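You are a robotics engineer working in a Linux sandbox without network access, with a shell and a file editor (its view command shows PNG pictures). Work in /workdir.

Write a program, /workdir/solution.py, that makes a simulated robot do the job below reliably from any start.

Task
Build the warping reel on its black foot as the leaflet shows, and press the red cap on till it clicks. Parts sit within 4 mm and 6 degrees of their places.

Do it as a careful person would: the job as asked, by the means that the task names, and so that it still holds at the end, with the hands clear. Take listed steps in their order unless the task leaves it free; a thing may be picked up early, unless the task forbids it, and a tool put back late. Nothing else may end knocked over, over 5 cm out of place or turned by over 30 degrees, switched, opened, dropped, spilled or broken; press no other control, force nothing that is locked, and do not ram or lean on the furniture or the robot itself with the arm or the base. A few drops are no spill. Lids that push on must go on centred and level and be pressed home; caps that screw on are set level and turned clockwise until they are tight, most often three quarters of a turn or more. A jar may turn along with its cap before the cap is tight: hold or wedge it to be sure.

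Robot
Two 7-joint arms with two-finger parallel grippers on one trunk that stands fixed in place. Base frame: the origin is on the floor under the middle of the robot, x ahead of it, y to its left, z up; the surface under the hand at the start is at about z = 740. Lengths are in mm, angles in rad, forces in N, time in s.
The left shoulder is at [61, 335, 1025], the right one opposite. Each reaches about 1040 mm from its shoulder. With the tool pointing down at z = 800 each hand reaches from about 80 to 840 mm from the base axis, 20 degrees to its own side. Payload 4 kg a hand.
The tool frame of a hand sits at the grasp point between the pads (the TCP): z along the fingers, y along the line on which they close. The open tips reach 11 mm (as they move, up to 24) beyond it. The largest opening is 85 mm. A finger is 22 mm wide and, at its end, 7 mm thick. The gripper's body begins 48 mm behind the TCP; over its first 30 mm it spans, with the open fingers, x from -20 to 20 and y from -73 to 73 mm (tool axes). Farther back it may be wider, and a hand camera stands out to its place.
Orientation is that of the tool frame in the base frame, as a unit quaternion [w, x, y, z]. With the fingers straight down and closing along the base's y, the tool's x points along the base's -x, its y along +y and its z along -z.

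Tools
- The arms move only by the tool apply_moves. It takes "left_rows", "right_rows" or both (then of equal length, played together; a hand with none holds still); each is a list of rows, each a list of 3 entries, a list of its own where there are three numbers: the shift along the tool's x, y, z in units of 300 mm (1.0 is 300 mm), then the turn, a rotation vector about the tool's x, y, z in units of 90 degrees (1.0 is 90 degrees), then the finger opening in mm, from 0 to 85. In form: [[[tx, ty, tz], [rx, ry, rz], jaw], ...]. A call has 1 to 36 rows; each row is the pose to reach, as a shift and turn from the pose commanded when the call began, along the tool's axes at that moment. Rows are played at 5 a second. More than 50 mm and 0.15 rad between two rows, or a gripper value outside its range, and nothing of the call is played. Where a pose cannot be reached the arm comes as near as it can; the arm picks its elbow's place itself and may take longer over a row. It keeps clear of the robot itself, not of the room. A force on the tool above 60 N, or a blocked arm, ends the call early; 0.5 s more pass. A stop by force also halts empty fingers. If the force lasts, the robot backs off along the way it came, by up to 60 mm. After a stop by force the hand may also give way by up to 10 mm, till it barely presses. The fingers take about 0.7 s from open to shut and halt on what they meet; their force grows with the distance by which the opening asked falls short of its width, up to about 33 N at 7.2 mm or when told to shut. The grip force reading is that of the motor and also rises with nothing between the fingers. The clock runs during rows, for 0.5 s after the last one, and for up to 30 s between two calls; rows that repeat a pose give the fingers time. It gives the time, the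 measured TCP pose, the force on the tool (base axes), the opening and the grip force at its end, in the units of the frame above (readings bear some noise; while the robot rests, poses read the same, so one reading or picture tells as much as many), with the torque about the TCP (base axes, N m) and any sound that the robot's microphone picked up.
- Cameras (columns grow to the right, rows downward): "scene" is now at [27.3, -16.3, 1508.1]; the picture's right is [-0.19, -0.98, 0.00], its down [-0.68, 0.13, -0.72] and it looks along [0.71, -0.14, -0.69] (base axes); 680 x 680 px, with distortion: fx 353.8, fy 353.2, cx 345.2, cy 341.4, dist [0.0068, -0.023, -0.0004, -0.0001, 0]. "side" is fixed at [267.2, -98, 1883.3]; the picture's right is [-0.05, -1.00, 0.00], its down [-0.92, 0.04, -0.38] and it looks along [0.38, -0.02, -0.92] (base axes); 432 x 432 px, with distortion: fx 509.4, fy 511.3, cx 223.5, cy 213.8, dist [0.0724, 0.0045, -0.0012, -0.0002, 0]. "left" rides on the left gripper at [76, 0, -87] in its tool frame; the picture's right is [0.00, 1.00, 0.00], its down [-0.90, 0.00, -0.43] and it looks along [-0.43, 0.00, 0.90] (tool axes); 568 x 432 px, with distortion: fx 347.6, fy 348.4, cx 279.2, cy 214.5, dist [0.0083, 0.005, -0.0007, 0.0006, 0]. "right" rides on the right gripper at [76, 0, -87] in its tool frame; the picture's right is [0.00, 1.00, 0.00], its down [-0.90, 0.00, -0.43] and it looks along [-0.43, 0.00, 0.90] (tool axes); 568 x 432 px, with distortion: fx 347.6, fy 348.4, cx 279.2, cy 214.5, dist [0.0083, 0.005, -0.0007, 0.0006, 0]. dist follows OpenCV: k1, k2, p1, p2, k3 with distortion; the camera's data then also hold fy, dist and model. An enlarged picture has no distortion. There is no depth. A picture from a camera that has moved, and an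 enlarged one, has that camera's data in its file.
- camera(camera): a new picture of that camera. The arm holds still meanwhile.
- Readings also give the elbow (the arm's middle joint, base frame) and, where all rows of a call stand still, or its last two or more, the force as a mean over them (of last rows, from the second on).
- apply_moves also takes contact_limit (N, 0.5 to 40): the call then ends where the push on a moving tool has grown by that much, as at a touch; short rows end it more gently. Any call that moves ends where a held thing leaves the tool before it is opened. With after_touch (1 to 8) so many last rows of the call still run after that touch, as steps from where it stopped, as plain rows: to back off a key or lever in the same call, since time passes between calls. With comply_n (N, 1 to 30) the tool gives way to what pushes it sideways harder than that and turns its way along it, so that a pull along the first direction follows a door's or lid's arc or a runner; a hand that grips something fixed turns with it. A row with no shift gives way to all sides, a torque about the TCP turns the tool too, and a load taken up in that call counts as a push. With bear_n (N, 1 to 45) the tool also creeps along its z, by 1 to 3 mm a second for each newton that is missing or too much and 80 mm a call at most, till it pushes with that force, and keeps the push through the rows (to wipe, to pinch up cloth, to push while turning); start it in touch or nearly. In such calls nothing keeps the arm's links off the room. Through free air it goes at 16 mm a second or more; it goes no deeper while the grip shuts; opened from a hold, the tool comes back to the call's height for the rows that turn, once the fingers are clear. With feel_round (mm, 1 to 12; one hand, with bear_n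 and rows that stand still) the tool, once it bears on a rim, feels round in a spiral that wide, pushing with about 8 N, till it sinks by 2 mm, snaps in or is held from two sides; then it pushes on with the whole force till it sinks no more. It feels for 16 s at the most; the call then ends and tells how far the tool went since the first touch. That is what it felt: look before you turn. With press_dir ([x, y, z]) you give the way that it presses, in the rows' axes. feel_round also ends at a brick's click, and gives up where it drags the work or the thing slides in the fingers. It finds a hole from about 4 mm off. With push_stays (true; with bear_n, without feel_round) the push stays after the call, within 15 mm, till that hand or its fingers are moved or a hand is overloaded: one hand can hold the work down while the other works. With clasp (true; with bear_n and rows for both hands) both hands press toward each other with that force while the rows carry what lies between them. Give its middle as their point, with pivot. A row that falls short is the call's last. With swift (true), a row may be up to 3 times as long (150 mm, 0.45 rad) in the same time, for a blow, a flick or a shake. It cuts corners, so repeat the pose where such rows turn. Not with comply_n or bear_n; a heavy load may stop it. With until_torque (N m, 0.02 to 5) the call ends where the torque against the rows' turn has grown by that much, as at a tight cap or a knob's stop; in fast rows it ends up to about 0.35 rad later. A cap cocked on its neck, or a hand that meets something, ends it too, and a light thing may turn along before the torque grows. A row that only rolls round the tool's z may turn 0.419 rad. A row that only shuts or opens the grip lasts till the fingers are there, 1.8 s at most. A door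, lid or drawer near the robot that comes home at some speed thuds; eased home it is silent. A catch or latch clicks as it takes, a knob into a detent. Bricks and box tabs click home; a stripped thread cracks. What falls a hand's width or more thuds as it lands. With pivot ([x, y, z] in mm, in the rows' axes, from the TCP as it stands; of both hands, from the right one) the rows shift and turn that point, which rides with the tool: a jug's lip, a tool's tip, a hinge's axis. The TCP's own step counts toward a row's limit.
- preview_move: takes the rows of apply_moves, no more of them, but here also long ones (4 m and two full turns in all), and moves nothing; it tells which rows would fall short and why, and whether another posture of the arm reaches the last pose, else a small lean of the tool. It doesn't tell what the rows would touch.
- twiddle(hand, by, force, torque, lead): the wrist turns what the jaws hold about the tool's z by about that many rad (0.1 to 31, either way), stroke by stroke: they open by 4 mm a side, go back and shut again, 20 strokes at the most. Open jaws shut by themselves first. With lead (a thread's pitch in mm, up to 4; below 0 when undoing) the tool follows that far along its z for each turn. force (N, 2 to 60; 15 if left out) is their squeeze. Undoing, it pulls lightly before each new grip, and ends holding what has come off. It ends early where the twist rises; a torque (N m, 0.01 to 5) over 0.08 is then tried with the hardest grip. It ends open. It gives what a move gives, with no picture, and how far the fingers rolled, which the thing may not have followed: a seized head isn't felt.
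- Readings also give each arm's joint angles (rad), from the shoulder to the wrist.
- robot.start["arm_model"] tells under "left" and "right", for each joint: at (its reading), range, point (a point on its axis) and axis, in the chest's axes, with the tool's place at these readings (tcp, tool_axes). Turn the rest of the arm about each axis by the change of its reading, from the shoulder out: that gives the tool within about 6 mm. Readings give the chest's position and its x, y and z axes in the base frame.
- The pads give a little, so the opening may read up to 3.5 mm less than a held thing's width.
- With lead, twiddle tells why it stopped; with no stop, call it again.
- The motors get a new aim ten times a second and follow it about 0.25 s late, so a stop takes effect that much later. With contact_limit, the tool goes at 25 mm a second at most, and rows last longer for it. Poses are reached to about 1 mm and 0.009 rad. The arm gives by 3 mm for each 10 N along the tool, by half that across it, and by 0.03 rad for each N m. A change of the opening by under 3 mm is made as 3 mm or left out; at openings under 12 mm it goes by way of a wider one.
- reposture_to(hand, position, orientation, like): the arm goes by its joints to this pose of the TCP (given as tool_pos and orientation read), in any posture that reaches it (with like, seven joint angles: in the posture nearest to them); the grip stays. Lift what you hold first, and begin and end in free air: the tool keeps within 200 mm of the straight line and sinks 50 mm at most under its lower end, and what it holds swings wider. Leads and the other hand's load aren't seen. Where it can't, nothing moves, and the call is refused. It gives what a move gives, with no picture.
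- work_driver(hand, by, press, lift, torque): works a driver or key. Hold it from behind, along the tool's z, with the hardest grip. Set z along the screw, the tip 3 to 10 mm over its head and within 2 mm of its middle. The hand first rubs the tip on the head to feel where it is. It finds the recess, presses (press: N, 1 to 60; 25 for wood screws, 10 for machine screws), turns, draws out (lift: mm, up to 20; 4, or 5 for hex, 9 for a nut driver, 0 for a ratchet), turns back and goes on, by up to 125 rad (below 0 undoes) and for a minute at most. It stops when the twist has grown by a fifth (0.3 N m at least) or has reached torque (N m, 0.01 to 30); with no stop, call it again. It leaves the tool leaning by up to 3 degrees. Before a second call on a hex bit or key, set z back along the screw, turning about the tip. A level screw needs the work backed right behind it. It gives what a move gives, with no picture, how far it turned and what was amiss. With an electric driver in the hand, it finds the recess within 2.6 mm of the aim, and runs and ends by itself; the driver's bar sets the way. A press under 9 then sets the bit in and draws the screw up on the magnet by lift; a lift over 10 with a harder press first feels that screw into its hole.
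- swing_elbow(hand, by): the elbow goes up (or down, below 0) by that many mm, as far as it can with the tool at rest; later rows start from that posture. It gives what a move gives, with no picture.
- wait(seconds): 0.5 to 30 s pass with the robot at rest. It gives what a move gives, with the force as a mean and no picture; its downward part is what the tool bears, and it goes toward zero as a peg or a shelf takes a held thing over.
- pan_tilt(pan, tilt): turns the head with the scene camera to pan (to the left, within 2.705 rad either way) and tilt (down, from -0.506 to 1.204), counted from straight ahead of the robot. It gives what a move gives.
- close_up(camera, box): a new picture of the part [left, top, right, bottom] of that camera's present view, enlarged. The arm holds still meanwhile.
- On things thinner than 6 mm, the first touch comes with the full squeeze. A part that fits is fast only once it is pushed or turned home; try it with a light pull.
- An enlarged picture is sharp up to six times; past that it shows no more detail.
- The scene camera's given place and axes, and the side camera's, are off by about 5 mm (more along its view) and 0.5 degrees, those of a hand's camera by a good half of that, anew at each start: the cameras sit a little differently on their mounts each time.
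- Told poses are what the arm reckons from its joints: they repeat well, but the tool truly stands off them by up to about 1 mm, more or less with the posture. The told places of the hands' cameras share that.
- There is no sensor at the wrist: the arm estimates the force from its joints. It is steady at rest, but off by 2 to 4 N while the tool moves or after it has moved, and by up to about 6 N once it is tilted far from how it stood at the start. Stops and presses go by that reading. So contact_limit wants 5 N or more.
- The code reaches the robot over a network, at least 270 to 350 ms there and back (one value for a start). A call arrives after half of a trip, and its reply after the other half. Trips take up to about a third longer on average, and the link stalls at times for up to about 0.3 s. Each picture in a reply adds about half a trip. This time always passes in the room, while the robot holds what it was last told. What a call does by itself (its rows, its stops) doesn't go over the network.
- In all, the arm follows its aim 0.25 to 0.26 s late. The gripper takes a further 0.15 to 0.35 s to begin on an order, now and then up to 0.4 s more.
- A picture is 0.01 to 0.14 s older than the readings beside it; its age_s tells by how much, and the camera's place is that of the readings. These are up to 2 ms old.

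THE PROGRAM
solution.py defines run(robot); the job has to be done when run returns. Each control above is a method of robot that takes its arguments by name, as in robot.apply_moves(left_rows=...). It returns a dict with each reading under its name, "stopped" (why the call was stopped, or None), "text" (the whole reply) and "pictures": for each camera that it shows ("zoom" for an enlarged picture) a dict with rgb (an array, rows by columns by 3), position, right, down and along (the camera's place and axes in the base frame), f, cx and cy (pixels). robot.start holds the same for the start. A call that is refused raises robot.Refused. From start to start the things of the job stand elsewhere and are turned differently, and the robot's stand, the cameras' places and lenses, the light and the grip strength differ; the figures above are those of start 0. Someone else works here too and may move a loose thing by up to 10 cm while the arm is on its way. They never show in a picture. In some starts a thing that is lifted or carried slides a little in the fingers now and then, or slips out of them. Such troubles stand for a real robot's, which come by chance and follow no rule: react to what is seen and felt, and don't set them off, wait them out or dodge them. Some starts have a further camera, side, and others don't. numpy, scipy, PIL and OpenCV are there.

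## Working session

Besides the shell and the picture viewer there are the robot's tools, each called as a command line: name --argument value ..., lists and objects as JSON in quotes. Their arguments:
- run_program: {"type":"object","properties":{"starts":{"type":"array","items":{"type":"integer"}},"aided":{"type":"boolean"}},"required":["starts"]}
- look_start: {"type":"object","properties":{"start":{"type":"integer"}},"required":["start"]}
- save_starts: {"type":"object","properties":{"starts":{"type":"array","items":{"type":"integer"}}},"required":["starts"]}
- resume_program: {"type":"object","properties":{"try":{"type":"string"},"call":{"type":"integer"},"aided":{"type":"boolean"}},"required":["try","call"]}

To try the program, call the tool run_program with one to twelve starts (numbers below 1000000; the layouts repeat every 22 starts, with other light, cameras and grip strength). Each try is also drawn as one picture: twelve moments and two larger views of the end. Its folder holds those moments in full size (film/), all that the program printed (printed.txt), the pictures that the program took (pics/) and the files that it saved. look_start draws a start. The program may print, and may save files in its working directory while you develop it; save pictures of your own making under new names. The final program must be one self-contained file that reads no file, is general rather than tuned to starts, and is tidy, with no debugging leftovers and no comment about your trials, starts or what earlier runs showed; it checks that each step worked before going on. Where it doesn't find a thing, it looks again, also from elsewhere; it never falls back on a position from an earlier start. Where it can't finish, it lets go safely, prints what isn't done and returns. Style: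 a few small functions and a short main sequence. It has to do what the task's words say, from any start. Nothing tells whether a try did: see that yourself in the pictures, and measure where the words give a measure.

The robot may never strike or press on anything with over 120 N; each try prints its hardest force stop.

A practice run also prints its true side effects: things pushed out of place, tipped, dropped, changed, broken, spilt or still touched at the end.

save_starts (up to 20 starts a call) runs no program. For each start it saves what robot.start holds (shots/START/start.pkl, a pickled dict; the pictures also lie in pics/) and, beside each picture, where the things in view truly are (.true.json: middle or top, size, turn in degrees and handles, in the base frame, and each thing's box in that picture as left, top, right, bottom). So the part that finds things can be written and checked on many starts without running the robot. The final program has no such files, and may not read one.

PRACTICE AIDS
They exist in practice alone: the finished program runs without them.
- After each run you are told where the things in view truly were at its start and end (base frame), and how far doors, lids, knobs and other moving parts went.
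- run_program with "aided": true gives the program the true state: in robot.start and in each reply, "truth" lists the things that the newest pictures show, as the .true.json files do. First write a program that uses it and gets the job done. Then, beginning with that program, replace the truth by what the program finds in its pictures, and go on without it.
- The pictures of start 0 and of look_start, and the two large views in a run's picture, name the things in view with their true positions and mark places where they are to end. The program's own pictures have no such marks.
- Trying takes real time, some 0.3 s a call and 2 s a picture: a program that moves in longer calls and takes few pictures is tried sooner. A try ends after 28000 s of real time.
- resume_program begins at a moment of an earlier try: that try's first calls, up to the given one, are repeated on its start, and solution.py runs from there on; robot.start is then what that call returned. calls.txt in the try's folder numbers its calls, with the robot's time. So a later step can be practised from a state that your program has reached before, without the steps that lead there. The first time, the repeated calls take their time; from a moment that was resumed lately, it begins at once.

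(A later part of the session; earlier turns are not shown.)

```bash
cd /workdir/dev && cat p4_hand.py p5_grip.py
```

```text
# ---------------------------------------------------------------- the hands

class Trouble(Exception):
    """A step went wrong, and has to be tried afresh."""


def width_across(shape, tool):
    """How wide a part is between the fingers, given the tool's pose in the part's own axes."""
    return {RING: 54, STAVE: 18, CAP: 22}.get(shape) or (26 if abs(tool[1, 1]) > 0.7 else 18)


class Linkage:
    """The joints of an arm. It follows rows with the least turn of its joints, so its posture can be foreseen."""

    def __init__(self, model, chest):
        self.zero, self.ends = np.array(model["at"]), np.array(model["range"])
        self.points, self.axes = carry(chest, model["point"]), unit(np.array(model["axis"])) @ chest[:3, :3].T
        self.tool = chest @ frame(model["tcp"], np.transpose(model["tool_axes"]))

    def place(self, joints):
        """The tool's pose, a point on each joint's axis, and how each joint moves the tool."""
        turns = Rotation.from_rotvec(self.axes * (joints - self.zero)[:, None]).as_matrix()
        steps = [frame(point - axes @ point, axes) for point, axes in zip(self.points, turns)]
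        links = np.array(list(accumulate(steps, np.matmul)))
        tool, axes = links[-1] @ self.tool, np.einsum("kij,kj->ki", links[:, :3, :3], self.axes)
        points = np.einsum("kij,kj->ki", links[:, :3, :3], self.points) + links[:, :3, 3]
        return tool, points, np.hstack([np.cross(axes, tool[:3, 3] - points) / 300, axes])

    def leeway(self, joints, poses, sway):
        """At each of these poses, how far (in rad) the joints are from their ends and the elbow from hanging low.

        `sway` first moves the elbow aside, to allow for what can't be foreseen.
        """
        joints, leeway = joints + sway * np.linalg.svd(self.place(joints)[2].T)[2][-1], []
        for pose in poses:
            for _ in range(2):
                tool, points, slope = self.place(joints)
                miss = np.r_[(pose - tool)[:3, 3] / 300, np.radians(turn_of(pose @ inv(tool)))]
                joints += slope @ np.linalg.solve(slope.T @ slope + 0.001 * np.eye(6), miss)
            upper_arm, reach = points[[3, 5]] - points[1]
            droop = np.radians(angle_between(np.cross(reach, upper_arm), np.cross(reach, UP)))
            room = np.minimum(joints - self.ends[:, 0], self.ends[:, 1] - joints) * (1, 1, 1, 5, 1, 3, 1)
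            leeway.append(min(room.min(), 1.7 - droop))
        return np.array(leeway)


class Hand:
    """One arm with its gripper and its camera. Both hands share the newest readings."""

    def __init__(self, robot, name, readings):
        self.robot, self.name, self.readings = robot, name, readings
        self.side = 1 if name == "left" else -1
        chest = frame(readings["chest position"], np.transpose(readings["chest axes"]))
        self.linkage = Linkage(robot.start["arm_model"][name], chest)
        self.shoulder = self.linkage.points[1]
        self.aim, self.opening = self.pose, 85.0
        self.correction = np.eye(4)
        self.held, self.grip, self.heard = None, None, set()
        self.rest = shift(400, 560 * self.side, 1030) @ pointing(30 * self.side, 15)

    @property
    def pose(self):
        w, x, y, z = self.readings[self.name + "_orientation"]
        return frame(self.readings[self.name + "_tool_pos"], Rotation.from_quat([x, y, z, w]).as_matrix())

    @property
    def width(self):
        return self.readings[self.name + "_gripper_width"]

    @property
    def joints(self):
        return np.array(self.readings[self.name + "_joint angles"])

    def note(self, reply):
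        self.readings.update(reply)
        self.heard |= {sound for sound in ("snap", "click") if sound in reply["text"]}
        if self.held:
            self.held.pose = self.pose @ self.grip
        return reply

    def play(self, poses, **options):
        """Plays the poses as rows; tells whether they ran to the end."""
        rows = []
        for pose in poses:
            way = inv(self.aim) @ pose
            rows.append([list(way[:3, 3] / 300), list(turn_of(way) / 90), float(self.opening)])
        reply = self.note(self.robot.apply_moves(**{self.name + "_rows": rows}, **options))
        if not (reply["stopped"] or options) and span(poses[-1], self.pose) > 5:
            self.note(self.robot.wait(seconds=0.5))
        miss = inv(poses[-1]) @ self.pose
        arrived = not reply["stopped"] and norm(miss[:3, 3]) < 5 and norm(turn_of(miss)) < 3
        if arrived and "bear_n" not in options:
            self.aim = poses[-1]
        elif options and "measured one" not in str(reply["stopped"]) and norm(turn_of(miss)) < 1:
            self.aim = frame(self.pose[:3, 3], poses[-1][:3, :3])
        else:
            self.aim = self.pose
        if self.held and (self.width < width_across(self.held.shape, inv(self.grip)) - 5
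                          or "left the tool" in str(reply["stopped"])):
            part, self.held = self.held, None
            raise Trouble(f"the {part.shape.name} slipped out of the fingers")
        return arrived

    def move(self, *targets, step=45.0, pause=0):
        """Moves straight from pose to pose, starting and ending softly; tells whether it got there."""
        poses = []
        for start, end in zip((self.aim, *targets), targets):
            way = inv(start) @ end
            count = int(np.ceil(1.57 * max(norm(way[:3, 3]) / step, norm(turn_of(way)) / 8) - 0.01))
            poses += [between(start, end, (1 - np.cos(np.pi * (k + 1) / count)) / 2) for k in range(count)]
            poses += [end] * (count > 0 and end is not targets[-1])
        poses += [targets[-1]] * pause
        return all(self.play(poses[k:k + 36]) for k in range(0, len(poses), 36))

    def feel_to(self, target, force, speed=25.0):
        """Moves toward a pose till the push grows by a force; tells whether the way was free."""
        count = int(np.ceil(span(self.aim, target) / (speed / 5) + 0.01))
        poses = [between(self.aim, target, (k + 1) / count) for k in range(count)]
        return all(self.play(poses[k:k + 36], contact_limit=force) for k in range(0, count, 36))

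    def feel(self, way, force, speed=25.0):
        return self.feel_to(frame(way) @ self.aim, force, speed)

    def press(self, force, **options):
        """Pushes straight down with a force."""
        self.play([self.aim] * 6, bear_n=force, press_dir=list(-self.aim[2, :3]), **options)

    def wriggle(self, depth, radius=2.4):
        """Goes down on a narrow helix, so that edges which lie on each other find their gap without force."""
        steps = [turn(z=45 * k) @ shift(radius * min(k / 3, 1, (34 - k) / 3), 0, -depth * k / 34) for k in range(1, 35)]
        return self.play([frame(step[:3, 3]) @ self.aim for step in steps], contact_limit=16)

    def settle(self, target, within=0.35):
        """Corrects what the arm's joints leave over, till the measured pose is the target."""
        for gain in (1.0, 0.8, 0.7, 0.7, 0.6):
            miss = inv(self.pose) @ target
            if norm(miss[:3, 3]) < within and norm(turn_of(miss)) < 0.4:
                break
            self.play([between(self.aim, self.aim @ miss, gain)] * 2)
        self.take_bearings()

    def take_bearings(self):
        """Reckons from the measured place again, so that small errors of the rows don't add up."""
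        self.aim = frame(self.pose[:3, 3], self.aim[:3, :3])

    def set_fingers(self, opening):
        self.opening = opening
        self.play([self.aim] * 3)

    def facing(self, pose):
        """How far the tool is rolled from having its camera away from the shoulder."""
        return wrapped(heading_of(pose) - self.outward(pose[:3, 3] - WRIST_BEHIND * pose[:3, 2]))

    def reaches(self, pose, spare=17.0):
        """Whether the arm, with its elbow up, gets to a pose with some reach to spare."""
        wrist = pose[:3, 3] - WRIST_BEHIND * pose[:3, 2] - self.shoulder
        length = norm(wrist)
        if not 260 + spare < length < UPPER_ARM + FOREARM - spare or wrist[0] < 140:
            return False
        along = (length ** 2 + FOREARM ** 2 - UPPER_ARM ** 2) / (2 * length)
        forearm = along * unit(wrist) - np.sqrt(FOREARM ** 2 - along ** 2) * unit(UP - wrist * wrist[2] / length ** 2)
        return angle_between(forearm, pose[:3, 2]) < 120 - spare / 2 and abs(self.facing(pose)) < 160 - spare

    def outward(self, point):
        """The heading from the shoulder to a point."""
        return bearing(point - self.shoulder)

    def solids(self, pose, opening=None):
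        """The hand at a pose with what it holds, or empty with a given opening."""
        if opening is not None:
            return hand_at(pose, opening)
        if self.held:
            return [*hand_at(pose, self.width), Thing(self.held.shape, pose @ self.grip)]
        return hand_at(pose, self.opening)

    def clearance(self, pose, things, opening=None):
        """The least distance of the hand at a pose, and of what it holds, from the things and the table."""
        return min(min(solid.clearance(things), solid.lowest() - TABLE_Z) for solid in self.solids(pose, opening))

    def at_height(self, pose, height):
        """The pose with its lowest point this high over the table, drawn in as far as the arm's reach requires."""
        rise = TABLE_Z + height - min(solid.lowest() for solid in self.solids(pose))
        pose = shift(z=rise if self.held else max(rise, 0)) @ pose
        inward = unit((self.shoulder - pose[:3, 3] + WRIST_BEHIND * pose[:3, 2]) * (1, 1, 0))
        drawn = (frame(inward * way) @ pose for way in range(0, 200, 10))
        return next((near for near in drawn if self.reaches(near)), pose)

    def ways(self, target, things):
        """The ways to the target that keep clear of the things: high with an empty hand, and low with a load."""
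        start = self.aim
        ends = [(pose, self.clearance(pose, things)) for pose in (start, target)]

        def free(*poses):
            for a, b in zip(poses, poses[1:]):
                count = int(np.ceil(span(a, b) / 14))
                for k in sorted(range(1, count + 1), key=lambda k: -(k & -k)):
                    pose = between(a, b, k / count)
                    margin = min(16, *(gap - 1.5 + 0.04 * span(end, pose) for end, gap in ends))
                    if not (self.reaches(pose, 6) or span(start, pose) < 60) or self.clearance(pose, things) < margin:
                        return False
            return True

        def way_out(pose, height):
            steps = [pose @ shift(z=-way) for way in (0, 50, 110)]
            steps += [aside(pose, swing, way) for way in (50, 100, 160) for swing in (180, 135, -135, 90, -90, 0)]
            ways = ([pose, step, self.at_height(step, height)] for step in steps)
            return next((way for way in ways if free(*way)), None)

        if span(start, target) < 260 and free(start, target):
            yield [target]
        for height in (55, 90, 130, 175, 220, 270) if self.held else (225, 270, 180, 130, 310):
            if (leave := way_out(start, height)) and (arrive := way_out(target, height)):
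                yield from (leave[1:] + via + arrive[::-1] for via in self.detours(leave[-1], arrive[-1], height)
                            if free(leave[-1], *via, arrive[-1]))

    def detours(self, start, end, height):
        """Poses to pass between two others, so that the wrist can go round its straight position on either side."""
        def held(pose, swing=0, tilt=12):
            return self.at_height(frame(pose[:3, 3]) @ pointing(self.outward(pose[:3, 3]) + swing, tilt), height)

        middle = between(start, end, 0.5)
        yield from ([], [held(middle)], [held(start), held(end)])
        for swing in (45, -45):
            yield from ([held(middle, swing, 35)], [held(start, swing, 40), held(start, swing, 10), held(end)])

    def ease(self, poses):
        """The least leeway of the arm on a way, less what it lacks at the start, or else that at the end."""
        steps = [between(a, b, share) for a, b in zip([self.aim, *poses], poses)
                 for share in np.linspace(0, 1, 2 + int(span(a, b) / 20))]
        leeway = np.min([self.linkage.leeway(self.joints, steps, sway) for sway in (-0.25, 0.25)], axis=0)
        return min(leeway.min() + max(0.45 - leeway[0], 0), leeway[-1])

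    def easiest(self, target, things, onward):
        """The first way that leaves the arm in a good posture, also for the poses that follow, or else the best."""
        best, most = None, -np.inf
        for way in islice(self.ways(target, things), 18):
            ease = self.ease([*way, *onward])
            best, most = (way, ease) if ease > most + 0.05 else (best, most)
            if most > 0.35:
                break
        if best is None:
            raise Trouble(f"there is no free way for the {self.name} hand")
        return best, most

    def way_to(self, target, things, onward):
        """The way to the target. An empty hand whose arm is wound up first rises high and unwinds it."""
        way, ease = self.easiest(target, things, onward)
        if ease < 0.1 and not self.held:
            self.move(*next(self.ways(self.at_height(self.aim, 380), things), [self.aim]))
            self.straighten()
            way, ease = self.easiest(target, things, onward)
            if ease < -0.1:
                raise Trouble(f"the {self.name} arm would run out of travel")
        return way

    def travel(self, target, things, onward=(), pause=0):
        """Goes to the target, setting out afresh if it strays without having touched anything."""
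        for _ in range(2):
            if self.move(*self.way_to(target, things, onward), step=32 if self.held else 48, pause=pause):
                return self.take_bearings()
            if self.readings["stopped"]:
                break
        raise Trouble(f"the {self.name} hand was held up on its way")

    def straighten(self):
        """Goes to the rest pose by the joints, with the elbow up and the wrist unwound."""
        x, y, z, w = Rotation.from_matrix(self.rest[:3, :3]).as_quat()
        posture = [-0.6, 0.1, 0.0, 1.9, 0.0, 0.9, 0.1]
        if np.abs(self.joints - posture).max() > 0.45 and self.pose[2, 3] > TABLE_Z + 280:
            with suppress(self.robot.Refused):
                self.note(self.robot.reposture_to(hand=self.name, position=list(self.rest[:3, 3]),
                                                  orientation=[w, x, y, z], like=posture))
                self.aim = self.pose

    def park(self, things):
        if span(self.aim, self.rest) > 20:
            self.travel(self.rest, things)
            self.straighten()

    def camera_pose(self, pose):
        return pose @ CAMERA_MOUNT @ self.correction

    def view(self, points=None):
        """A picture from the hand's camera: whole, or enlarged to show some points."""
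        whole = self.robot.start["pictures"][self.name]
        part = points is not None and zoom_box(whole, self.camera_pose(self.pose), points)
        if part and part[2] - part[0] < 0.9 * whole["rgb"].shape[1]:
            picture = self.robot.close_up(camera=self.name, box=part)["pictures"]["zoom"]
        else:
            picture = self.robot.camera(camera=self.name)["pictures"][self.name]
        return View(picture, self.correction, hand_at(self.pose, self.width))

    def viewpoints(self, point, things, distances, tilts=(28, 40, 15, 55), swing=0.0, sidestep=0.0):
        """A pose from which the camera sees the point, or two that step aside by a share of the distance, or none."""
        for distance, tilt, off in product(distances, tilts, (0, 25, -25, 50, -50, 80, -80)):
            pose = pointing(self.outward(point) + swing + off, tilt)
            camera = self.camera_pose(pose)
            pose[:3, 3] = point - camera[:3, 3] - distance * unit(camera[:3, 2] - 0.1 * camera[:3, 1])
            stands = [pose @ shift(y=y * distance) for y in {-sidestep, sidestep}]
            if all(self.reaches(stand) and self.clearance(stand, things) > 20 and not any(
                    thing.hides(np.array([point]), self.camera_pose(stand)[:3, 3], 6)[0] for thing in things
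                    if thing.gap([point]) > 8) for stand in stands):
                return sorted(stands, key=lambda stand: norm(stand[:3, 3] - self.aim[:3, 3]))
        return []


def zoom_box(picture, camera_pose, points):
    """The part of a camera's picture that shows these points."""
    size, local = np.array(picture["rgb"].shape[1::-1]), carry(inv(camera_pose), points)
    pixels = picture["f"] * local[:, :2] / np.maximum(local[:, 2:], 1) + (picture["cx"], picture["cy"])
    half = size / 2 * np.clip((np.ptp(pixels, axis=0) / size).max(), 1 / 6, 1)
    middle = np.clip((pixels.min(0) + pixels.max(0)) / 2, half, size - half)
    return [int(round(value)) for value in (*(middle - half), *(middle + half))]


# ---------------------------------------------------------------- choosing grips

HOVER = 42.0
BEST_TILT = {RING: 55, ARM: 35, STAVE: 28, CAP: 20}
TILTS = (-35, -28, -20, -8, 8, 20, 28, 35, 42, 48, 52, 55, 58)


def level_frame(thing):
    """The thing's pose, turned by quarter turns so that its z points most nearly up."""
    pose = thing.pose if thing.shape is ARM else thing.pose @ turn(z=bearing(thing.pose[2]))
    quarters = [turn(x, y) for x, y in ((0, 0), (180, 0), (90, 0), (-90, 0), (0, 90), (0, -90))]
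    return max((pose @ quarter for quarter in quarters), key=lambda level: level[2, 2])


def low_grip(tilt, width, height, depth):
    """The tool's pose round a spot: the pads' lowest corner at a height, and their middle at a depth over it."""
    pose, slope = pointing(0, tilt), np.tan(np.radians(abs(tilt)))
    ahead = (min(depth / slope, 22 * np.hypot(1, slope) - depth * slope) - depth * slope) / 2 * np.sign(tilt)
    corner = carry(pose, (-11 * np.sign(tilt), 0, tip_reach(width)))
    return frame((-ahead, 0, height) - corner) @ pose


def grips(thing):
    """The ways to take a part as it lies, each as a cost and the tool's pose in the part's own axes."""
    level = inv(thing.pose) @ level_frame(thing)
    on_end = thing.shape is not ARM and abs(level[2, 2]) > 0.9
    for heading in range(0, 360, 15 if on_end else 90):
        side = level @ turn(z=heading)
        length, width, height = np.abs(carry(inv(side), thing.shape.corners)).max(0)
        if width > 30 or (thing.shape is not ARM and abs(side[2, 1]) > 0.5):
            continue
        if height > 30:
            yield from ((0, side @ shift(z=height - 32) @ pointing(0, tilt) @ shift(z=-6)) for tilt in TILTS)
            continue
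        backs = {ARM: ((0, 46), (1.5, 58), (3, 72), (5, 98)), STAVE: ((0, 44), (0, -44), (3, 0))}.get(
            thing.shape, ((0, 0),) if thing.shape is RING and on_end else ((0, 0), (1, 3), (1, -3), (3, 6), (3, -6)))
        for tilt, (cost, back), lift in product(TILTS, backs, (0, 1, 2, 3) if on_end else (0, 2)):
            tool = low_grip(tilt, 2 * width, min(0.275 * height, 2.2) + lift - height, min(height, 8))
            yield cost + 1.2 * lift, side @ shift(-back) @ tool


def variants(shape, pose):
    """All the poses that look the same as this one."""
    flips = [pose, pose @ turn(x=180)] if shape in (RING, STAVE) else [pose]
    return [flip @ turn(z=spin) for flip in flips for spin in range(0, 360, 180 if shape is ARM else 15)]


def tilt_of(tool):
    """How far the fingers are tilted from straight down toward the camera's side."""
    return np.degrees(np.arctan2(tool[2, 0], -tool[2, 2]))


def awkwardness(hand, pose, rise):
    """The cost of coming down to a pose: for a rolled wrist, a stretched or cramped arm and slanting jaws."""
    if abs(pose[2, 1]) > 0.4 or not -42 < tilt_of(pose) < 72 or not (
            hand.reaches(pose) and hand.reaches(shift(z=rise + 8) @ pose)):
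        return np.inf
    stretch = norm(pose[:3, 3] - WRIST_BEHIND * pose[:3, 2] - hand.shoulder)
    return (hand.facing(pose) / 50) ** 2 + max(stretch - 670, 380 - stretch, 0) / 25 + 4 * abs(pose[2, 1])


def crowding(hand, pose, opening, things, rise):
    """The cost of the things that the open hand passes on its way straight down to a pose."""
    gap = 7.0
    for z in (0, *np.linspace(9, rise, 2 + int(rise / 30))):
        gap = min(gap, hand.clearance(shift(z=z) @ pose, things, opening) + 6.5 * (z == 0))
        if gap < (7 if z == 0 else 1.5):
            return np.inf
    return 1.5 * (7 - gap)


def cheapest(options, further_cost):
    """Of (cost, option), the least total cost and its option, working out further costs only where needed."""
    least, best = np.inf, None
    for cost, option in sorted(options, key=lambda option: option[0]):
        if cost >= least - 0.3:
            break
        total = cost + further_cost(option)
        least, best = (total, option) if total < least else (least, best)
    return least, best


class Goal:
    """A place to bring a part to: straight down from `rise` over it, with the camera on top if it is a seat."""

    def __init__(self, shape, pose, rise, is_seat):
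        self.shape, self.pose, self.rise, self.is_seat = shape, pose, rise, is_seat
        self.variants = np.array(variants(shape, pose))

    def tilt_costs(self, tool):
        """For each variant of the goal, the cost of the tilt that the tool would have there."""
        tools = (self.variants @ tool).transpose(1, 2, 0)
        tilts, level = tilt_of(tools), np.abs(tools[2, 1]) < 0.3
        if self.is_seat:
            return np.where(level & (tilts > 14) & (tilts < 72), np.abs(tilts - BEST_TILT[self.shape]) / 5, np.inf)
        return np.where(level & (tilts > -42) & (tilts < 62), 0.0, np.inf)

    def best(self, hand, tool, things):
        """The cost of bringing the part here with this grip, and the variant of the goal to take for it."""
        opening = width_across(self.shape, tool) + 10
        options = [(awkwardness(hand, pose @ tool, self.rise), pose)
                   for cost, pose in zip(self.tilt_costs(tool), self.variants)
                   if cost < np.inf and hand.reaches(aside(pose @ tool, 180, 70 * self.is_seat, self.rise))]
        return cheapest(options, lambda pose: crowding(hand, pose @ tool, opening, things, self.rise))


def best_grip(hand, thing, tools, goal, things, balked):
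    """The cost and the best of these grips with which the hand can both take the part and bring it to the goal."""
    onward, options = {}, []
    for cost, tool in tools:
        cost += goal.tilt_costs(tool).min()
        if cost < np.inf and all(span(pose, thing.pose @ tool) > 40 for pose in balked):
            options.append((cost + awkwardness(hand, thing.pose @ tool, HOVER), tool))

    def further_cost(tool):
        alike = tuple(np.round([*tool[2], norm(tool[:2, 3])], 2))
        if alike not in onward:
            onward[alike] = goal.best(hand, tool, things)[0]
        if onward[alike] == np.inf:
            return np.inf
        return onward[alike] + crowding(hand, thing.pose @ tool, width_across(thing.shape, tool) + 13, things, HOVER)

    return cheapest(options, further_cost)
```

```bash
cd /workdir/dev && cat p6_bench.py
```

```text
# ---------------------------------------------------------------- the work bench

ORDER = (RING, ARM, ARM, STAVE, STAVE, STAVE, STAVE, ARM, ARM, CAP)


class Bench:
    """What is known of the things on the table, and the looks that keep it up to date."""

    def __init__(self, robot):
        self.robot, readings = robot, dict(robot.start)
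        self.left, self.right = self.hands = Hand(robot, "left", readings), Hand(robot, "right", readings)
        self.head_picture = self.overview = self.table = self.foot = self.leaflet = self.rack = None
        self.head_correction = np.eye(4)
        self.built, self.loose, self.balked = [], [], []
        self.begun = 0

    def parts(self, shape):
        return [part for part in self.built if part.shape is shape]

    def fixed(self):
        return [thing for thing in (self.foot, self.leaflet, self.rack, *self.built) if thing]

    def things(self, but=None):
        return [thing for thing in self.fixed() + self.loose if thing is not but]

    def lacking(self):
        """The shapes of the parts that the reel still lacks, in their order."""
        return [shape for k, shape in enumerate(ORDER) if ORDER[:k].count(shape) >= len(self.parts(shape))]

    def next_shape(self):
        return next(iter(self.lacking()), None)

    def missing(self, shape):
        """How many parts of this shape are neither on the reel nor known to lie somewhere."""
        return ORDER.count(shape) - sum(part.shape is shape for part in self.built + self.loose)

    def strike_off(self, part):
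        """Notes that a part is no longer where it was; from now on the next seat is in doubt."""
        (self.built if part in self.built else self.loose).remove(part)
        self.begun = len(self.built) + 1

    def in_doubt(self):
        """Whether the next part has been taken already, so that it may have got onto its seat."""
        return self.begun > len(self.built)

    def hands_for(self, point):
        return sorted(self.hands, key=lambda hand: norm(point - hand.shoulder))

    def on_axle(self, part):
        """Whether a part is well down the axle, where it would jam if it were simply pulled up."""
        return (part.shape in (RING, ARM) and norm((part.at - self.foot.at)[:2]) < 8
                and part.at[2] < TABLE_Z + UPPER_CROSS - 10)

    def covering(self):
        """The topmost arm, if the next part is a stave and an upper arm lies over its seat."""
        if self.next_shape() is STAVE and is_covered(Thing(STAVE, self.seat().pose), self.built):
            return self.parts(ARM)[-1]
        return None

    def bring_in(self, hand):
        """Gets the other hand out of this one's way."""
        for other in self.hands:
            if other is not hand:
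                other.park(self.things())

    def get_ready(self):
        """Gets a first overview, and sets all three cameras right by the foot."""
        self.find_fixtures()
        self.survey()
        for hand in self.hands:
            self.calibrate(hand)
        measured = self.foot.at.copy()
        self.survey()
        offset, eye = frame(measured - self.foot.at), View(self.head_picture).pose
        if norm(offset[:3, 3]) > 30:
            raise Trouble("the foot is not where it was")
        self.head_correction = inv(eye) @ offset @ eye @ self.head_correction
        self.table = carry(offset, self.table)
        move_all(self.things(), offset)

    def find_fixtures(self):
        """Finds the table, the foot and the leaflet with the head's camera."""
        for hand in self.hands:
            if self.foot is None:
                hand.move(frame(hand.rest[:3, 3], hand.aim[:3, :3]))
                hand.straighten()
            hand.park(self.things())
        for pan, tilt in ((0, 0.85), (0.15, 0.7), (-0.15, 0.95)):
            self.left.note(self.robot.pan_tilt(pan=pan, tilt=tilt))
            self.head_picture = self.robot.camera(camera="scene")["pictures"]["scene"]
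            view = View(self.head_picture, self.head_correction)
            self.table, self.foot = table_outline(view), find_foot(view)
            self.leaflet = self.foot and find_leaflet(view.keep_to(self.table), self.foot)
            if self.leaflet:
                return
        raise Trouble("the foot and the leaflet are not in sight")

    def calibrate(self, hand):
        """Works out how the hand's camera sits on its mount, from looks at the foot."""
        self.bring_in(hand)
        marks, sights = np.array([(0, 0, 12), (0, 0, AXLE_TOP - 8)]), []
        for swing, tilt, distance in ((0, 45, 300), (45, 58, 230), (0, 28, 290), (-45, 58, 230)):
            for pose in hand.viewpoints(self.foot.at + 80 * UP, self.things(), (distance, distance + 40),
                                        (tilt, tilt + 10), swing):
                hand.travel(pose, self.things(), pause=1)
                view = hand.view()
                guesses = [Thing(FOOT, frame(place)) for place in foot_places(view, self.foot)]
                foot = best_of(guesses, [view], [], (5, 5, 5, 0, 0, 0), 12)[0]
                if fit([foot], [view], [], (5, 5, 5, 1, 1, 0)) > 0.5:
                    sights.append((view.pose, carry(inv(view.pose) @ foot.pose, marks)))
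                    self.foot.pose = shift(*foot.at[:2], TABLE_Z)
        if len(sights) < 2:
            raise Trouble(f"the {hand.name} hand's camera doesn't see the foot")

        def misses(values):
            correction, foot = shift(*values[:3]) @ turn(*values[3:6]), shift(*values[6:], TABLE_Z)
            errors = [(carry(inv(pose @ correction) @ foot, marks) - seen) / (0.5, 0.5, 0.8) for pose, seen in sights]
            return np.r_[np.ravel(errors), values[:6] / (2, 2, 3, 0.25, 0.25, 0.25)]

        values = least_squares(misses, np.r_[np.zeros(6), self.foot.at[:2]], loss="soft_l1").x
        if np.abs(misses(values)).max() > 7:
            raise Trouble("the foot has moved between two looks")
        hand.correction = hand.correction @ shift(*values[:3]) @ turn(*values[3:6])
        self.foot.pose = shift(*values[6:], TABLE_Z)

    def head_view(self, points):
        """A picture of some points from the head's camera, with both hands away; the reel's pose follows it."""
        for hand in self.hands:
            hand.park(self.things())
        part = zoom_box(self.head_picture, View(self.head_picture).pose, points)
        view = View(self.robot.close_up(camera="scene", box=part)["pictures"]["zoom"], self.head_correction)
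        self.follow_foot(view, [])
        self.follow_arms([view], [], 180)
        return view.keep_to(self.table)

    def hand_views(self, point, radius=None):
        """Pictures of a place from two sides from a hand's camera, enlarged to a radius round it if one is given."""
        distances, sidestep = ((200, 250, 300, 350), 0.4) if radius else ((300, 350, 400), 0.25)
        views = []
        for hand in self.hands_for(point):
            for pose in [] if views else hand.viewpoints(point, self.things(), distances, sidestep=sidestep):
                self.bring_in(hand)
                hand.travel(pose, self.things())
                views.append(hand.view(radius and ball(point, radius)).keep_to(self.table))
        return views

    def survey(self):
        """Looks over the whole table."""
        self.overview = self.head_view(box((400, 880), self.foot.at[1] + np.array([-560, 620]), (TABLE_Z,)))
        self.scan([self.overview], ARM)
        self.rack = find_rack(self.overview, [thing for thing in self.things(but=self.rack)
                                              if thing.shape is not STAVE or thing in self.built]) or self.rack
        for shape in (RING, CAP, STAVE):
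            self.scan([self.overview], shape)

    def inspect(self, point, shape, close):
        """Looks at a place with a hand's camera, and notes the parts of this shape there."""
        radius = {RING: 75, CAP: 50}.get(shape) if close else None
        if views := self.hand_views(point, radius):
            if self.rack:
                refit(self.rack, views, self.things(but=self.rack), 8, (3, 3, 0, 0, 0, 1), 0.5)
            self.scan(views, shape, point if radius or shape in (ARM, STAVE) else None)

    def scan(self, views, shape, focus=None):
        """Replaces what is known of the loose parts of this shape by what the views show.

        Close views that are aimed at a focus make sure of the parts that are there, or that they show whole.
        """
        def aimed_at(pose):
            return focus is not None and norm((pose[:3, 3] - focus)[:2]) < 60

        def whole(part):
            return all(view.shows(carry(part.pose, shape.skin)).mean() > 0.7 for view in views)

        seated = []
        if self.in_doubt() and shape is self.next_shape() and shape is not CAP:
            seated = self.check_seat(views, aimed_at(self.seat().pose))
        known = [thing for thing in self.things() if thing in self.fixed() or thing.shape is not shape]
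        earlier = [old for old in self.loose if old.shape is shape]
        in_sight = [old for old in earlier if all(view.shows(ball(old.at, 12), known).any() for view in views)]
        wanted = ORDER.count(shape) - len(self.parts(shape))
        found = seated + (staves_in(self.rack, views, known + seated) if shape is STAVE and self.rack else [])
        if len(found) < wanted:
            spot = {ARM: spot_arms, RING: spot_ring, CAP: spot_cap, STAVE: spot_lying_staves}[shape]
            found += spot(views, known + found, in_sight)
        for part in found:
            part.sure = aimed_at(part.pose) or (focus is not None and whole(part) and part not in seated)
            part.score = likeness([part], views, known)
        found += [old for old in earlier if not (old in in_sight and whole(old))
                  and all(norm(new.at - old.at) > 22 for new in found + self.parts(shape))]
        found.sort(key=lambda part: -part.score)
        self.loose = [thing for thing in self.loose if thing.shape is not shape] + found[:wanted]

    def take_stock(self):
        """Looks afresh at everything, and from close by at a seat that a part may have got onto."""
        count = len(self.built)
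        self.survey()
        if self.in_doubt():
            self.inspect(self.seat().pose[:3, 3], self.next_shape(), True)
        if len(self.built) > count:
            self.survey()

    def check_seat(self, views, sure, seat=None):
        """Looks for the next part at its seat. If it surely sits right it counts to the reel, and else it is given."""
        shape, seat = self.next_shape(), self.seat().pose if seat is None else seat
        found = spot_on_seat(shape, seat, views, self.fixed())
        for part in found if sure else ():
            spin = turn_of(inv(seat) @ part.pose)[2] * (shape is ARM)
            if (abs(part.at[2] - seat[2, 3]) < 5 and angle_between(part.pose[:3, 2], seat[:3, 2]) < 4
                    and (abs(spin) < 20 or not self.parts(ARM))):
                self.built.append(Thing(shape, seat @ turn(z=spin)))
                return []
        return found

    def check_staves(self):
        """Looks whether all the staves still stand, from close by if in doubt. One that doesn't is loose again."""
        view = self.head_view(ball(self.foot.at + 100 * UP, 230))
        for stave in self.parts(STAVE):
            others = self.things(but=stave)
            if not is_upright(stave, [view], others, 0.5) and (views := self.hand_views(stave.at)):
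                if not is_upright(stave, views, others, 0.35):
                    self.strike_off(stave)
                    return self.scan(views, STAVE, stave.at)
        return None

    def follow_foot(self, view, others):
        """Brings the place of the reel up to date, unless the hand hides the foot."""
        reel = [self.foot, *self.built]
        hidden = view.shows(carry(self.foot.pose, FOOT_RIM), reel + others).mean() < 0.3
        if hidden and view.hand and self.next_shape() is STAVE:
            return None
        for place in foot_places(view, self.foot):
            foot, *built = (Thing(thing.shape, frame(place - self.foot.at) @ thing.pose) for thing in reel)
            if refit(foot, [view], others + built, 12, (3, 3, 0, 0, 0, 0), 0.42):
                return move_all(reel, frame((foot.at - self.foot.at) * (1, 1, 0)))
        raise Trouble("the foot is not where it was")

    def follow_arms(self, views, others, spin=25):
        """Brings the turn of each arm of the reel up to date."""
        arms, staves = self.parts(ARM), self.parts(STAVE)
        if arms:
            search(arms + staves, views[:1], others + [self.foot], 0, spin)
        for side in range(min(len(arms), 2)):
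            group = arms[side::2] + [stave for stave in staves if arms[side].gap([stave.at - 69 * UP]) < 0]
            rest = others + [part for part in (self.foot, *self.built) if part not in group]
            search(group, views, rest, 0, 3)
            fit(group, views, rest, (0, 0, 0, 0, 0, 1))

    def seat(self):
        """Where the next part belongs."""
        shape, arms = self.next_shape(), self.parts(ARM)
        count = len(arms)
        if shape is STAVE:
            holes = (carry(arm.pose, (x, 0, 0))[:2] for arm in arms for x in (HOLE_X, -HOLE_X))
            hole = next(hole for hole in holes if all(norm(hole - stave.at[:2]) > 30 for stave in self.parts(STAVE)))
            return Goal(shape, shift(*hole, TABLE_Z + LOWER_CROSS + 69), 25, True)
        level = {RING: BOSS_TOP + 4, CAP: CAP_LEVEL, ARM: LOWER_CROSS if count < 2 else UPPER_CROSS}[shape]
        pose = shift(*self.foot.at[:2], TABLE_Z + level)
        if shape is ARM:
            yaw = bearing(arms[max(count - 2, 0)].pose[:3, 0]) + 90 * (count == 1) if count else self.first_yaw()
            pose = pose @ turn(z=yaw) @ turn(x=180 * (count % 2))
        return Goal(shape, pose, TABLE_Z + AXLE_TOP + 8 - Thing(shape, pose).lowest(), True)

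    def first_yaw(self):
        """The turn for the lower cross that is clear of the leaflet and within the left hand's reach."""
        def cost(yaw):
            poses = [shift(*self.foot.at[:2], TABLE_Z + LOWER_CROSS) @ turn(z=yaw + side) for side in (0, 90)]
            room = min(Thing(ARM, pose).clearance([self.leaflet, *filter(None, [self.rack])]) for pose in poses)
            tools = [pose @ shift(-53, 0, 18) @ pointing(0, 42) for pose in poses]
            return (30 - room) / 3 + sum(min(awkwardness(self.left, tool, 176), 50) for tool in tools)

        return min(range(-110, 0, 5), key=cost)

    def resting_places(self, shape):
        """Where a part can be put down: in the rack, or on the bare table in ways that may lead to a better grip."""
        for hole in RACK_HOLES if shape is STAVE and self.rack else ():
            if Thing(STAVE, self.rack.pose @ shift(*hole)).clearance(self.things(but=self.rack)) > 15:
                yield Goal(shape, self.rack.pose @ shift(*hole), 25, False)
        attitudes = {RING: [turn()], STAVE: [turn(y=90)], CAP: [turn(), turn(y=90)],
                     ARM: [turn(x=180 * (len(self.parts(ARM)) % 2)), turn(y=90)]}[shape]
        spots = sorted(product((470, 530), range(-400, 401, 100)), key=lambda at: abs(abs(at[1]) - 240) + at[0] / 2)
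        for attitude in attitudes:
            yaws = (0,) if attitude[2, 2] > 0.9 and shape is not ARM else (0, 90, 180, 270, 45, 135, 225, 315)
            for yaw, side in product(yaws, (1, -1)):
                poses = (shift(*spot, TABLE_Z - Thing(shape, attitude).lowest()) @ turn(z=yaw) @ attitude
                         for spot in spots if spot[1] * side > 0)
                yield from (Goal(shape, pose, HOVER, False) for pose in islice(filter(
                    lambda pose: self.is_bare(Thing(shape, pose)), poses), 1))

    def is_bare(self, thing):
        """Whether the table is bare under and round a thing."""
        ground = np.vstack([carry(thing.pose, thing.shape.skin) + step for step in ball(0, 30)])
        ground[:, 2] = TABLE_Z
        green = self.overview.sample(self.overview.colours["green"], self.overview.pixels(ground))
        return green.mean() > 0.97 and thing.clearance(self.things()) >= 30
```

```bash
cd /workdir/dev && cat p7_job.py; cat build.sh; cat /tmp/t10.py
```

```text
# ---------------------------------------------------------------- taking a part

def plan(bench, thing, seat, steps, others):
    """The hand, grip and goal of the first of so many moves that bring a part to its seat; None if there are none."""
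    tools = list(grips(thing))
    for goal in bench.resting_places(thing.shape) if steps > 1 else [seat]:
        for hand in bench.hands_for((thing.at + goal.pose[:3, 3] * (steps > 1)) / (1 + (steps > 1))):
            tool = best_grip(hand, thing, tools, goal, others, bench.balked)[1]
            if tool is not None:
                if steps == 1 or plan(bench, Thing(thing.shape, goal.pose), seat, steps - 1, others):
                    return hand, tool, goal
                break
    return None


def choose(bench):
    """The loose part to go on next, with its plan; None if it turns out to be on its seat.

    Parts that aren't known are looked for, also from elsewhere.
    """
    def rank(part):
        wrong_way_up = shape is ARM and abs(part.pose[2, 2] - seat.pose[2, 2]) > 0.3
        return part.clearance([bench.foot, *bench.built]) > 25, wrong_way_up, norm((part.at - bench.foot.at)[:2])

    shape, seat, count, hopeless = bench.next_shape(), bench.seat(), len(bench.built), []
    looks = chain([bench.survey], (partial(bench.inspect, np.array([x, bench.foot.at[1] + y, TABLE_Z]), shape, False)
                                   for y in (-250, 0, -500, 250, 500) for x in (780, 560)))
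    while len(bench.built) == count:
        parts = [part for part in bench.loose if part.shape is shape and part not in hopeless]
        part = min(parts, key=rank, default=None)
        if (part is None or all(rank(part)[:2])) and bench.missing(shape) and (look := next(looks, None)):
            look()
        elif part is None:
            raise Trouble(f"there is no {shape.name} that can be taken")
        elif not part.sure:
            in_rack = shape is STAVE and bench.rack and bench.rack.gap(part.corners()) < -5
            bench.inspect(carry(bench.rack.pose, (39, 0, 70)) if in_rack else part.at, shape, True)
            bench.loose = [other for other in bench.loose if other is not part]
        else:
            for steps in (1, 2, 3):
                if move := plan(bench, part, bench.seat(), steps, bench.things(but=part)):
                    return part, *move
            if norm((part.at - seat.pose[:3, 3])[:2]) < 8:
                raise Trouble(f"a {shape.name} is stuck over its seat")
            hopeless.append(part)
    return None


def take(bench, hand, thing, tool):
    """Looks at the part once more from just over it, then grips and lifts it."""
    shape, others = thing.shape, bench.things(but=thing)
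    bench.bring_in(hand)
    bench.balked.append(thing.pose @ tool)
    hand.opening = width_across(shape, tool) + 13
    hover = HOVER + 33 * (thing.corners()[:, 2].max() > (thing.pose @ tool)[2, 3] + 15)
    hand.travel(shift(z=hover) @ thing.pose @ tool, bench.things(), [thing.pose @ tool])
    thing.sure = False
    if not refit(thing, [hand.view(thing.surroundings(16))], others, 5, (2, 2, 0.4, 0.5, 0.5, 2), 0.55):
        bench.balked.pop()
        raise Trouble(f"the {shape.name} is not where it was")
    target = thing.pose @ tool
    free = hand.move(shift(z=hover) @ target) and hand.feel((14 - hover) * UP, 10)
    if free:
        hand.settle(shift(z=14) @ target, 0.6)
        free = hand.feel(-14 * UP, 7, 12) or hand.pose[2, 3] < target[2, 3] + (5 if shape is ARM else 1.5)
    if not free:
        hand.move(shift(z=30) @ hand.aim)
        raise Trouble(f"something is in the way of the fingers at the {shape.name}")
    hand.set_fingers(0)
    if abs(hand.width - width_across(shape, tool) + 0.75) > 3.25:
        hand.set_fingers(width_across(shape, tool) + 13)
        hand.move(shift(z=HOVER) @ hand.aim)
        raise Trouble(f"the fingers missed the {shape.name}")
    grip = inv(hand.pose) @ thing.pose
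    hand.held, hand.grip = thing, shift(y=-carry(grip, nearest_on_axis(shape, tool))[1]) @ grip
    bench.strike_off(thing)
    bench.balked.clear()
    lift(bench, hand)


def nearest_on_axis(shape, tool):
    """The point of the part's long axis that lies between the pads."""
    return tool[:3, 3] * {ARM: (1, 0, 0), STAVE: (0, 0, 1)}.get(shape, (0, 0, 0))


def lift(bench, hand):
    """Lifts the part as far as nothing is over it, unless it is on the axle. A standing stave is drawn lengthwise."""
    part, things = hand.held, bench.things()
    if norm((part.at - bench.foot.at)[:2]) > 8:
        up = level_frame(part)[:3, 2] if part.shape is STAVE and abs(part.pose[2, 2]) > 0.9 else UP
        least = min(hand.clearance(hand.aim, things), 3) - 1.5
        way = next((z - 5 for z in range(10, 50, 5) if hand.clearance(frame(z * up) @ hand.aim, things) < least), 45)
        hand.move(frame(way * up) @ hand.aim, step=15)
    elif not bench.on_axle(part):
        hand.feel((TABLE_Z + AXLE_TOP + 10 - part.lowest()) * UP, 8)


def measure_held(hand, views, others=()):
    """Finds how the part sits in the fingers, where it may have slid. An arm can't roll between the flat pads."""
    shape, pad = hand.held.shape, carry(hand.pose, (0, 0, 12))
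    slips = [(0, 0), (-5, 0), (5, 0), (-11, 0), (11, 0), (0, 5), (-5, 5), (5, 5), (0, 11)]
    guesses = [Thing(shape, shift(z=-sunk) @ turn(*angle * hand.pose[:3, 1], about=pad) @ hand.held.pose)
               for angle, sunk in slips]
    slack = (2, 2, 2, 0 if shape is ARM else 3, 3, 2)
    best, score = best_of(guesses, views, others, slack, 6, axes=hand.held.pose[:3, :3])
    if score < 0.45:
        raise Trouble(f"the {shape.name} doesn't show in the fingers")
    hand.held.pose, hand.grip = best.pose, inv(hand.pose) @ best.pose


def let_go(hand):
    hand.held = None
    hand.set_fingers(round(hand.width) + 12)
    hand.move(hand.aim @ shift(z=-32), step=15)


def put_down(bench, hand, goals):
    """Puts the held part down at the first of these goals that the hand can get to, or leaves it on the axle."""
    part = hand.held
    if bench.on_axle(part):
        return let_go(hand)
    poses = (goal.best(hand, inv(hand.grip), bench.things())[1] for goal in goals)
    pose = next((pose for pose in poses if pose is not None), None)
    if pose is None:
        raise Trouble(f"there is no place to put the {part.shape.name} down")
    hand.travel(shift(z=25) @ pose @ inv(hand.grip), bench.things(), [pose @ inv(hand.grip)], pause=2)
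    with suppress(Trouble):
        measure_held(hand, [hand.view(part.surroundings(10))])
    hand.move(shift(z=22) @ pose @ inv(hand.grip))
    hand.settle(shift(z=22) @ pose @ inv(hand.grip), 0.6)
    hand.feel(-24 * UP, 6, 7)
    part.pose, part.sure = shift(*(part.at - pose[:3, 3])[:2]) @ pose, True
    bench.loose.append(part)
    let_go(hand)


# ---------------------------------------------------------------- putting a part on

def stand_by(bench, hand, over, mate):
    """A pose close to the one over the seat, and not yet tried, from which the camera sees what the part goes on."""
    around = mate + circle(11, 0, count=8)[:, :3]
    for way, swing in product((22, 30, 38, 46, 56, 68, 82), (180, 90, -90, 135, -135)):
        pose = aside(over, swing, way, 6)
        if (not any(solid.hides(around, hand.camera_pose(pose)[:3, 3], 1).any() for solid in hand.solids(pose))
                and hand.reaches(pose) and hand.clearance(pose, bench.things()) > 6
                and all(span(tried, pose) > 20 for tried in bench.balked)):
            bench.balked.append(pose)
            return pose
    raise Trouble(f"there is no place from which to see the seat of the {hand.held.shape.name}")


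def measure_seat(bench, hand, views, seat):
    """The seat as the views show it, from the hole or the axle's tip that the part goes on."""
    shape = hand.held.shape
    bench.follow_foot(views[0], [hand.held])
    bench.follow_arms(views, [hand.held])
    now = bench.seat().pose
    if shape is STAVE:
        outward = bearing(now[:3, 3] - bench.foot.at)
        mate, others = Thing(ARM_END, shift(*now[:2, 3], TABLE_Z + LOWER_CROSS) @ turn(z=outward)), []
    else:
        mate, others = Thing(AXLE_TIP, bench.foot.pose), bench.built
    if not refit(mate, views[1:], [hand.held, *others], 6, (1, 1, 2 if shape is STAVE else 0.3, 0, 0, 0), 0.35):
        raise Trouble(f"the seat of the {shape.name} doesn't show")
    spin = wrapped(bearing(now[:3, 0]) - bearing(seat[:3, 0]), 180) if shape is ARM and bench.parts(ARM) else 0
    return frame((*mate.at[:2], now[2, 3]), (turn(z=spin) @ seat)[:3, :3])


def line_up(bench, hand, goal):
    """Brings the held part exactly over its seat, and gives the seat."""
    part, seat = hand.held, goal.best(hand, inv(hand.grip), bench.things())[1]
    if seat is None:
        raise Trouble(f"the {part.shape.name} can't be brought to its seat with this grip")
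    mate = seat[:3, 3] - 60 * UP if part.shape is STAVE else bench.foot.at + (AXLE_TOP - 6) * UP
    over = shift(z=goal.rise) @ seat @ inv(hand.grip)
    hand.travel(stand_by(bench, hand, over, mate), bench.things(), [over, seat @ inv(hand.grip)], pause=2)
    views = [hand.view(), hand.view(np.vstack([ball(mate, 16), ball(part.at, 32 if part.shape is RING else 20)]))]
    measure_held(hand, views)
    seat = measure_seat(bench, hand, views, seat)
    bench.balked.clear()
    over = shift(z=goal.rise) @ seat @ inv(hand.grip)
    if not hand.move(shift(z=6) @ over, over):
        raise Trouble(f"the {part.shape.name} was held up over its seat")
    hand.settle(over)
    return seat


def line_up_on_axle(bench, hand):
    """Levels a held part that is on the axle already, raises it clear of its seat and turns it; gives the seat."""
    part, views = hand.held, [hand.view(), hand.view(ball(hand.held.at, 32))]
    measure_held(hand, views, bench.fixed())
    bench.follow_arms(views, [part])
    seat = min(bench.seat().variants, key=partial(span, part.pose))
    level = frame((*seat[:2, 3], part.at[2]), seat[:3, :3]) @ turn(z=turn_of(inv(seat) @ part.pose)[2])
    rise = max(seat[2, 3] + 21 - part.at[2], 2)
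    for pose in (level, shift(z=rise) @ level, frame(level[:3, 3] + rise * UP, seat[:3, :3])):
        if not hand.feel_to(pose @ inv(hand.grip), 9):
            raise Trouble(f"the {part.shape.name} is stuck on the axle")
    return seat


def lower_to(hand, seat, height, force, speed):
    """Lowers the held part to a height over its seat, feeling round for the hole where it catches on an edge."""
    for catches in range(3):
        way = (seat[:3, 3] - hand.held.at) * (0.7, 0.7, 1) + height * UP
        if way[2] > -2.5 or hand.feel(way, force, speed):
            return True
        left = hand.held.at[2] - seat[2, 3]
        if left < 5.5 or catches == 2 or (hand.held.shape is ARM and 8 < left < 22):
            break
        if left > 8:
            hand.press(9, feel_round=2 + catches)
            seat[:2, 3] = hand.held.at[:2]
    return left < 5.5


def lower(hand, seat):
    """Lowers the held part onto its seat, wriggling an arm into the other's notch; tells whether it got there."""
    entered, notch_down = hand.held.at[2] - seat[2, 3] - 34, hand.held.shape is ARM and bool(seat[2, 2] < 0)
    stages = [(entered, 7, 10)] if entered > 21 else [(21, 7, 10)] * notch_down
    stages += [(height, 10, 25) for height in np.arange(21, entered, 50)[::-1]]
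    if not all(lower_to(hand, seat, *stage) for stage in stages):
        return False
    for height in (13, 5) if notch_down else ():
        hand.wriggle(hand.held.at[2] - seat[2, 3] - height)
    return lower_to(hand, seat, -1.5, 7, 10)


def press_home(hand):
    """Presses the cap on till it clicks; where no click is heard, a light pull tells whether it is fast."""
    for force in (14, 22, 30):
        hand.press(force)
        if hand.heard & {"snap", "click"}:
            break
    hand.press(2)
    return bool(hand.heard & {"snap", "click"}) or not hand.feel(6 * UP, 6, 4)


def put_on(bench, hand):
    """Puts the held part on its seat, lets go, and checks that it is there: the cap by its click, the rest by sight."""
    shape, count = hand.held.shape, len(bench.built)
    seat = line_up_on_axle(bench, hand) if bench.on_axle(hand.held) else line_up(bench, hand, bench.seat())
    over = hand.aim
    hand.heard.clear()
    if not (lower(hand, seat) and (shape is not CAP or press_home(hand))):
        if not bench.on_axle(hand.held):
            hand.feel((over[2, 3] - hand.aim[2, 3]) * UP, 8)
        raise Trouble(f"the {shape.name} doesn't go home")
    let_go(hand)
    if shape is CAP:
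        bench.built.append(Thing(shape, seat))
    else:
        bench.loose += bench.check_seat([hand.view(Thing(shape, seat).surroundings(18))], True, seat)
    if len(bench.built) == count:
        raise Trouble(f"the {shape.name} doesn't sit right")


# ---------------------------------------------------------------- the job

def mend(bench):
    """Checks the staves before more goes over them, and takes off the arms over one that has to go in anew."""
    if STAVE not in bench.lacking():
        bench.check_staves()
    while arm := bench.covering():
        if not (move := plan(bench, arm, Goal(ARM, arm.pose, HOVER, True), 1, bench.things(but=arm))):
            raise Trouble("the upper cross can't be taken off again")
        hand, tool, _ = move
        take(bench, hand, arm, tool)
        put_down(bench, hand, bench.resting_places(ARM))


def fetch(bench):
    """Takes the next part with a grip that suits its seat, and gives the hand; None if the part is on its seat."""
    for _ in range(4):
        if not (choice := choose(bench)):
            return None
        part, hand, tool, goal = choice
        take(bench, hand, part, tool)
        if goal.is_seat:
            return hand
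        put_down(bench, hand, chain([goal], bench.resting_places(part.shape)))
    raise Trouble(f"no good grip on the {bench.next_shape().name} was found")


def add_part(bench, failures):
    """Puts the next part on the reel. After a failure it looks round again, or takes the part afresh."""
    hand, count = next((hand for hand in bench.hands if hand.held), None), len(bench.built)
    if hand and (failures % 3 == 0 or hand.held.shape is not bench.next_shape()):
        put_down(bench, hand, bench.resting_places(hand.held.shape))
    if not (hand and hand.held):
        if failures:
            bench.take_stock()
        if len(bench.built) > count:
            return
        mend(bench)
        hand = fetch(bench)
    if hand:
        put_on(bench, hand)


def persist(robot, step, tries):
    """Does a step, telling it how often it has failed, till it works; tells whether it did."""
    for failures in range(tries):
        try:
            step(failures)
            return True
        except (Trouble, robot.Refused) as trouble:
            print(trouble)
    return False


def stand_back(bench, hand, failures):
    """Lets go of what the hand still holds, on the table or else on what is under it, and clears the hand away."""
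    if hand.held and not failures:
        put_down(bench, hand, bench.resting_places(hand.held.shape))
    if hand.held:
        hand.feel((TABLE_Z - hand.held.lowest()) * UP, 7)
        let_go(hand)
    if failures:
        hand.move(shift(z=30) @ hand.aim)
    hand.park(bench.things())


def run(robot):
    bench = Bench(robot)
    if persist(robot, lambda failures: bench.get_ready(), 3):
        for _ in range(2 * len(ORDER)):
            if not (bench.lacking() and persist(robot, partial(add_part, bench), 10)):
                break
    for hand in bench.hands:
        persist(robot, partial(stand_back, bench, hand), 3)
    if bench.lacking():
        print("Not done:", ", ".join(shape.name for shape in bench.lacking()))
#!/bin/bash
# build.sh [final | nosave | path/to/bench_N.z]
cd /workdir; cat dev/p[0-9]_*.py > solution.py
if [ "$1" != final ]; then python3 - "$1" <<'E' >> solution.py
import sys,base64,os
a=sys.argv[1]; st=base64.b64encode(open(a,'rb').read()).decode() if os.path.isfile(a) else ''
print(open('dev/footer.py').read().replace('__SAVE__',str(a!='nosave')).replace('__STATE__',st).replace('__DROPS__',os.environ.get('DROPS','{}')))
E
fi
python3 -c "import ast;ast.parse(open('/workdir/solution.py').read())"; wc -l solution.py
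exec(open('/workdir/dev/env.py').read())
import sys
ims=[]
for f in sys.argv[1:]:
    s=state(f); vs=s['views']; rack=s['rack']; print(f)
    for h in RACK_HOLES:
        t=Thing(STAVE,rack.pose@shift(*h)); ok=refit(t,vs,s['fixed'],0,(1,1,1,1,1,0),0.45)
        print('  ',h,ok,round(likeness([t],vs,s['fixed']),2),[round(likeness([t],[v],s['fixed']),2) for v in vs],'colour',round(colour_share(t,vs,s['fixed']),2),[round(colour_share(t,[v],s['fixed']),2) for v in vs])
    for v in vs: ims+=[overlay(v,[]),classes(v)]
sheet(ims,4,420)
```

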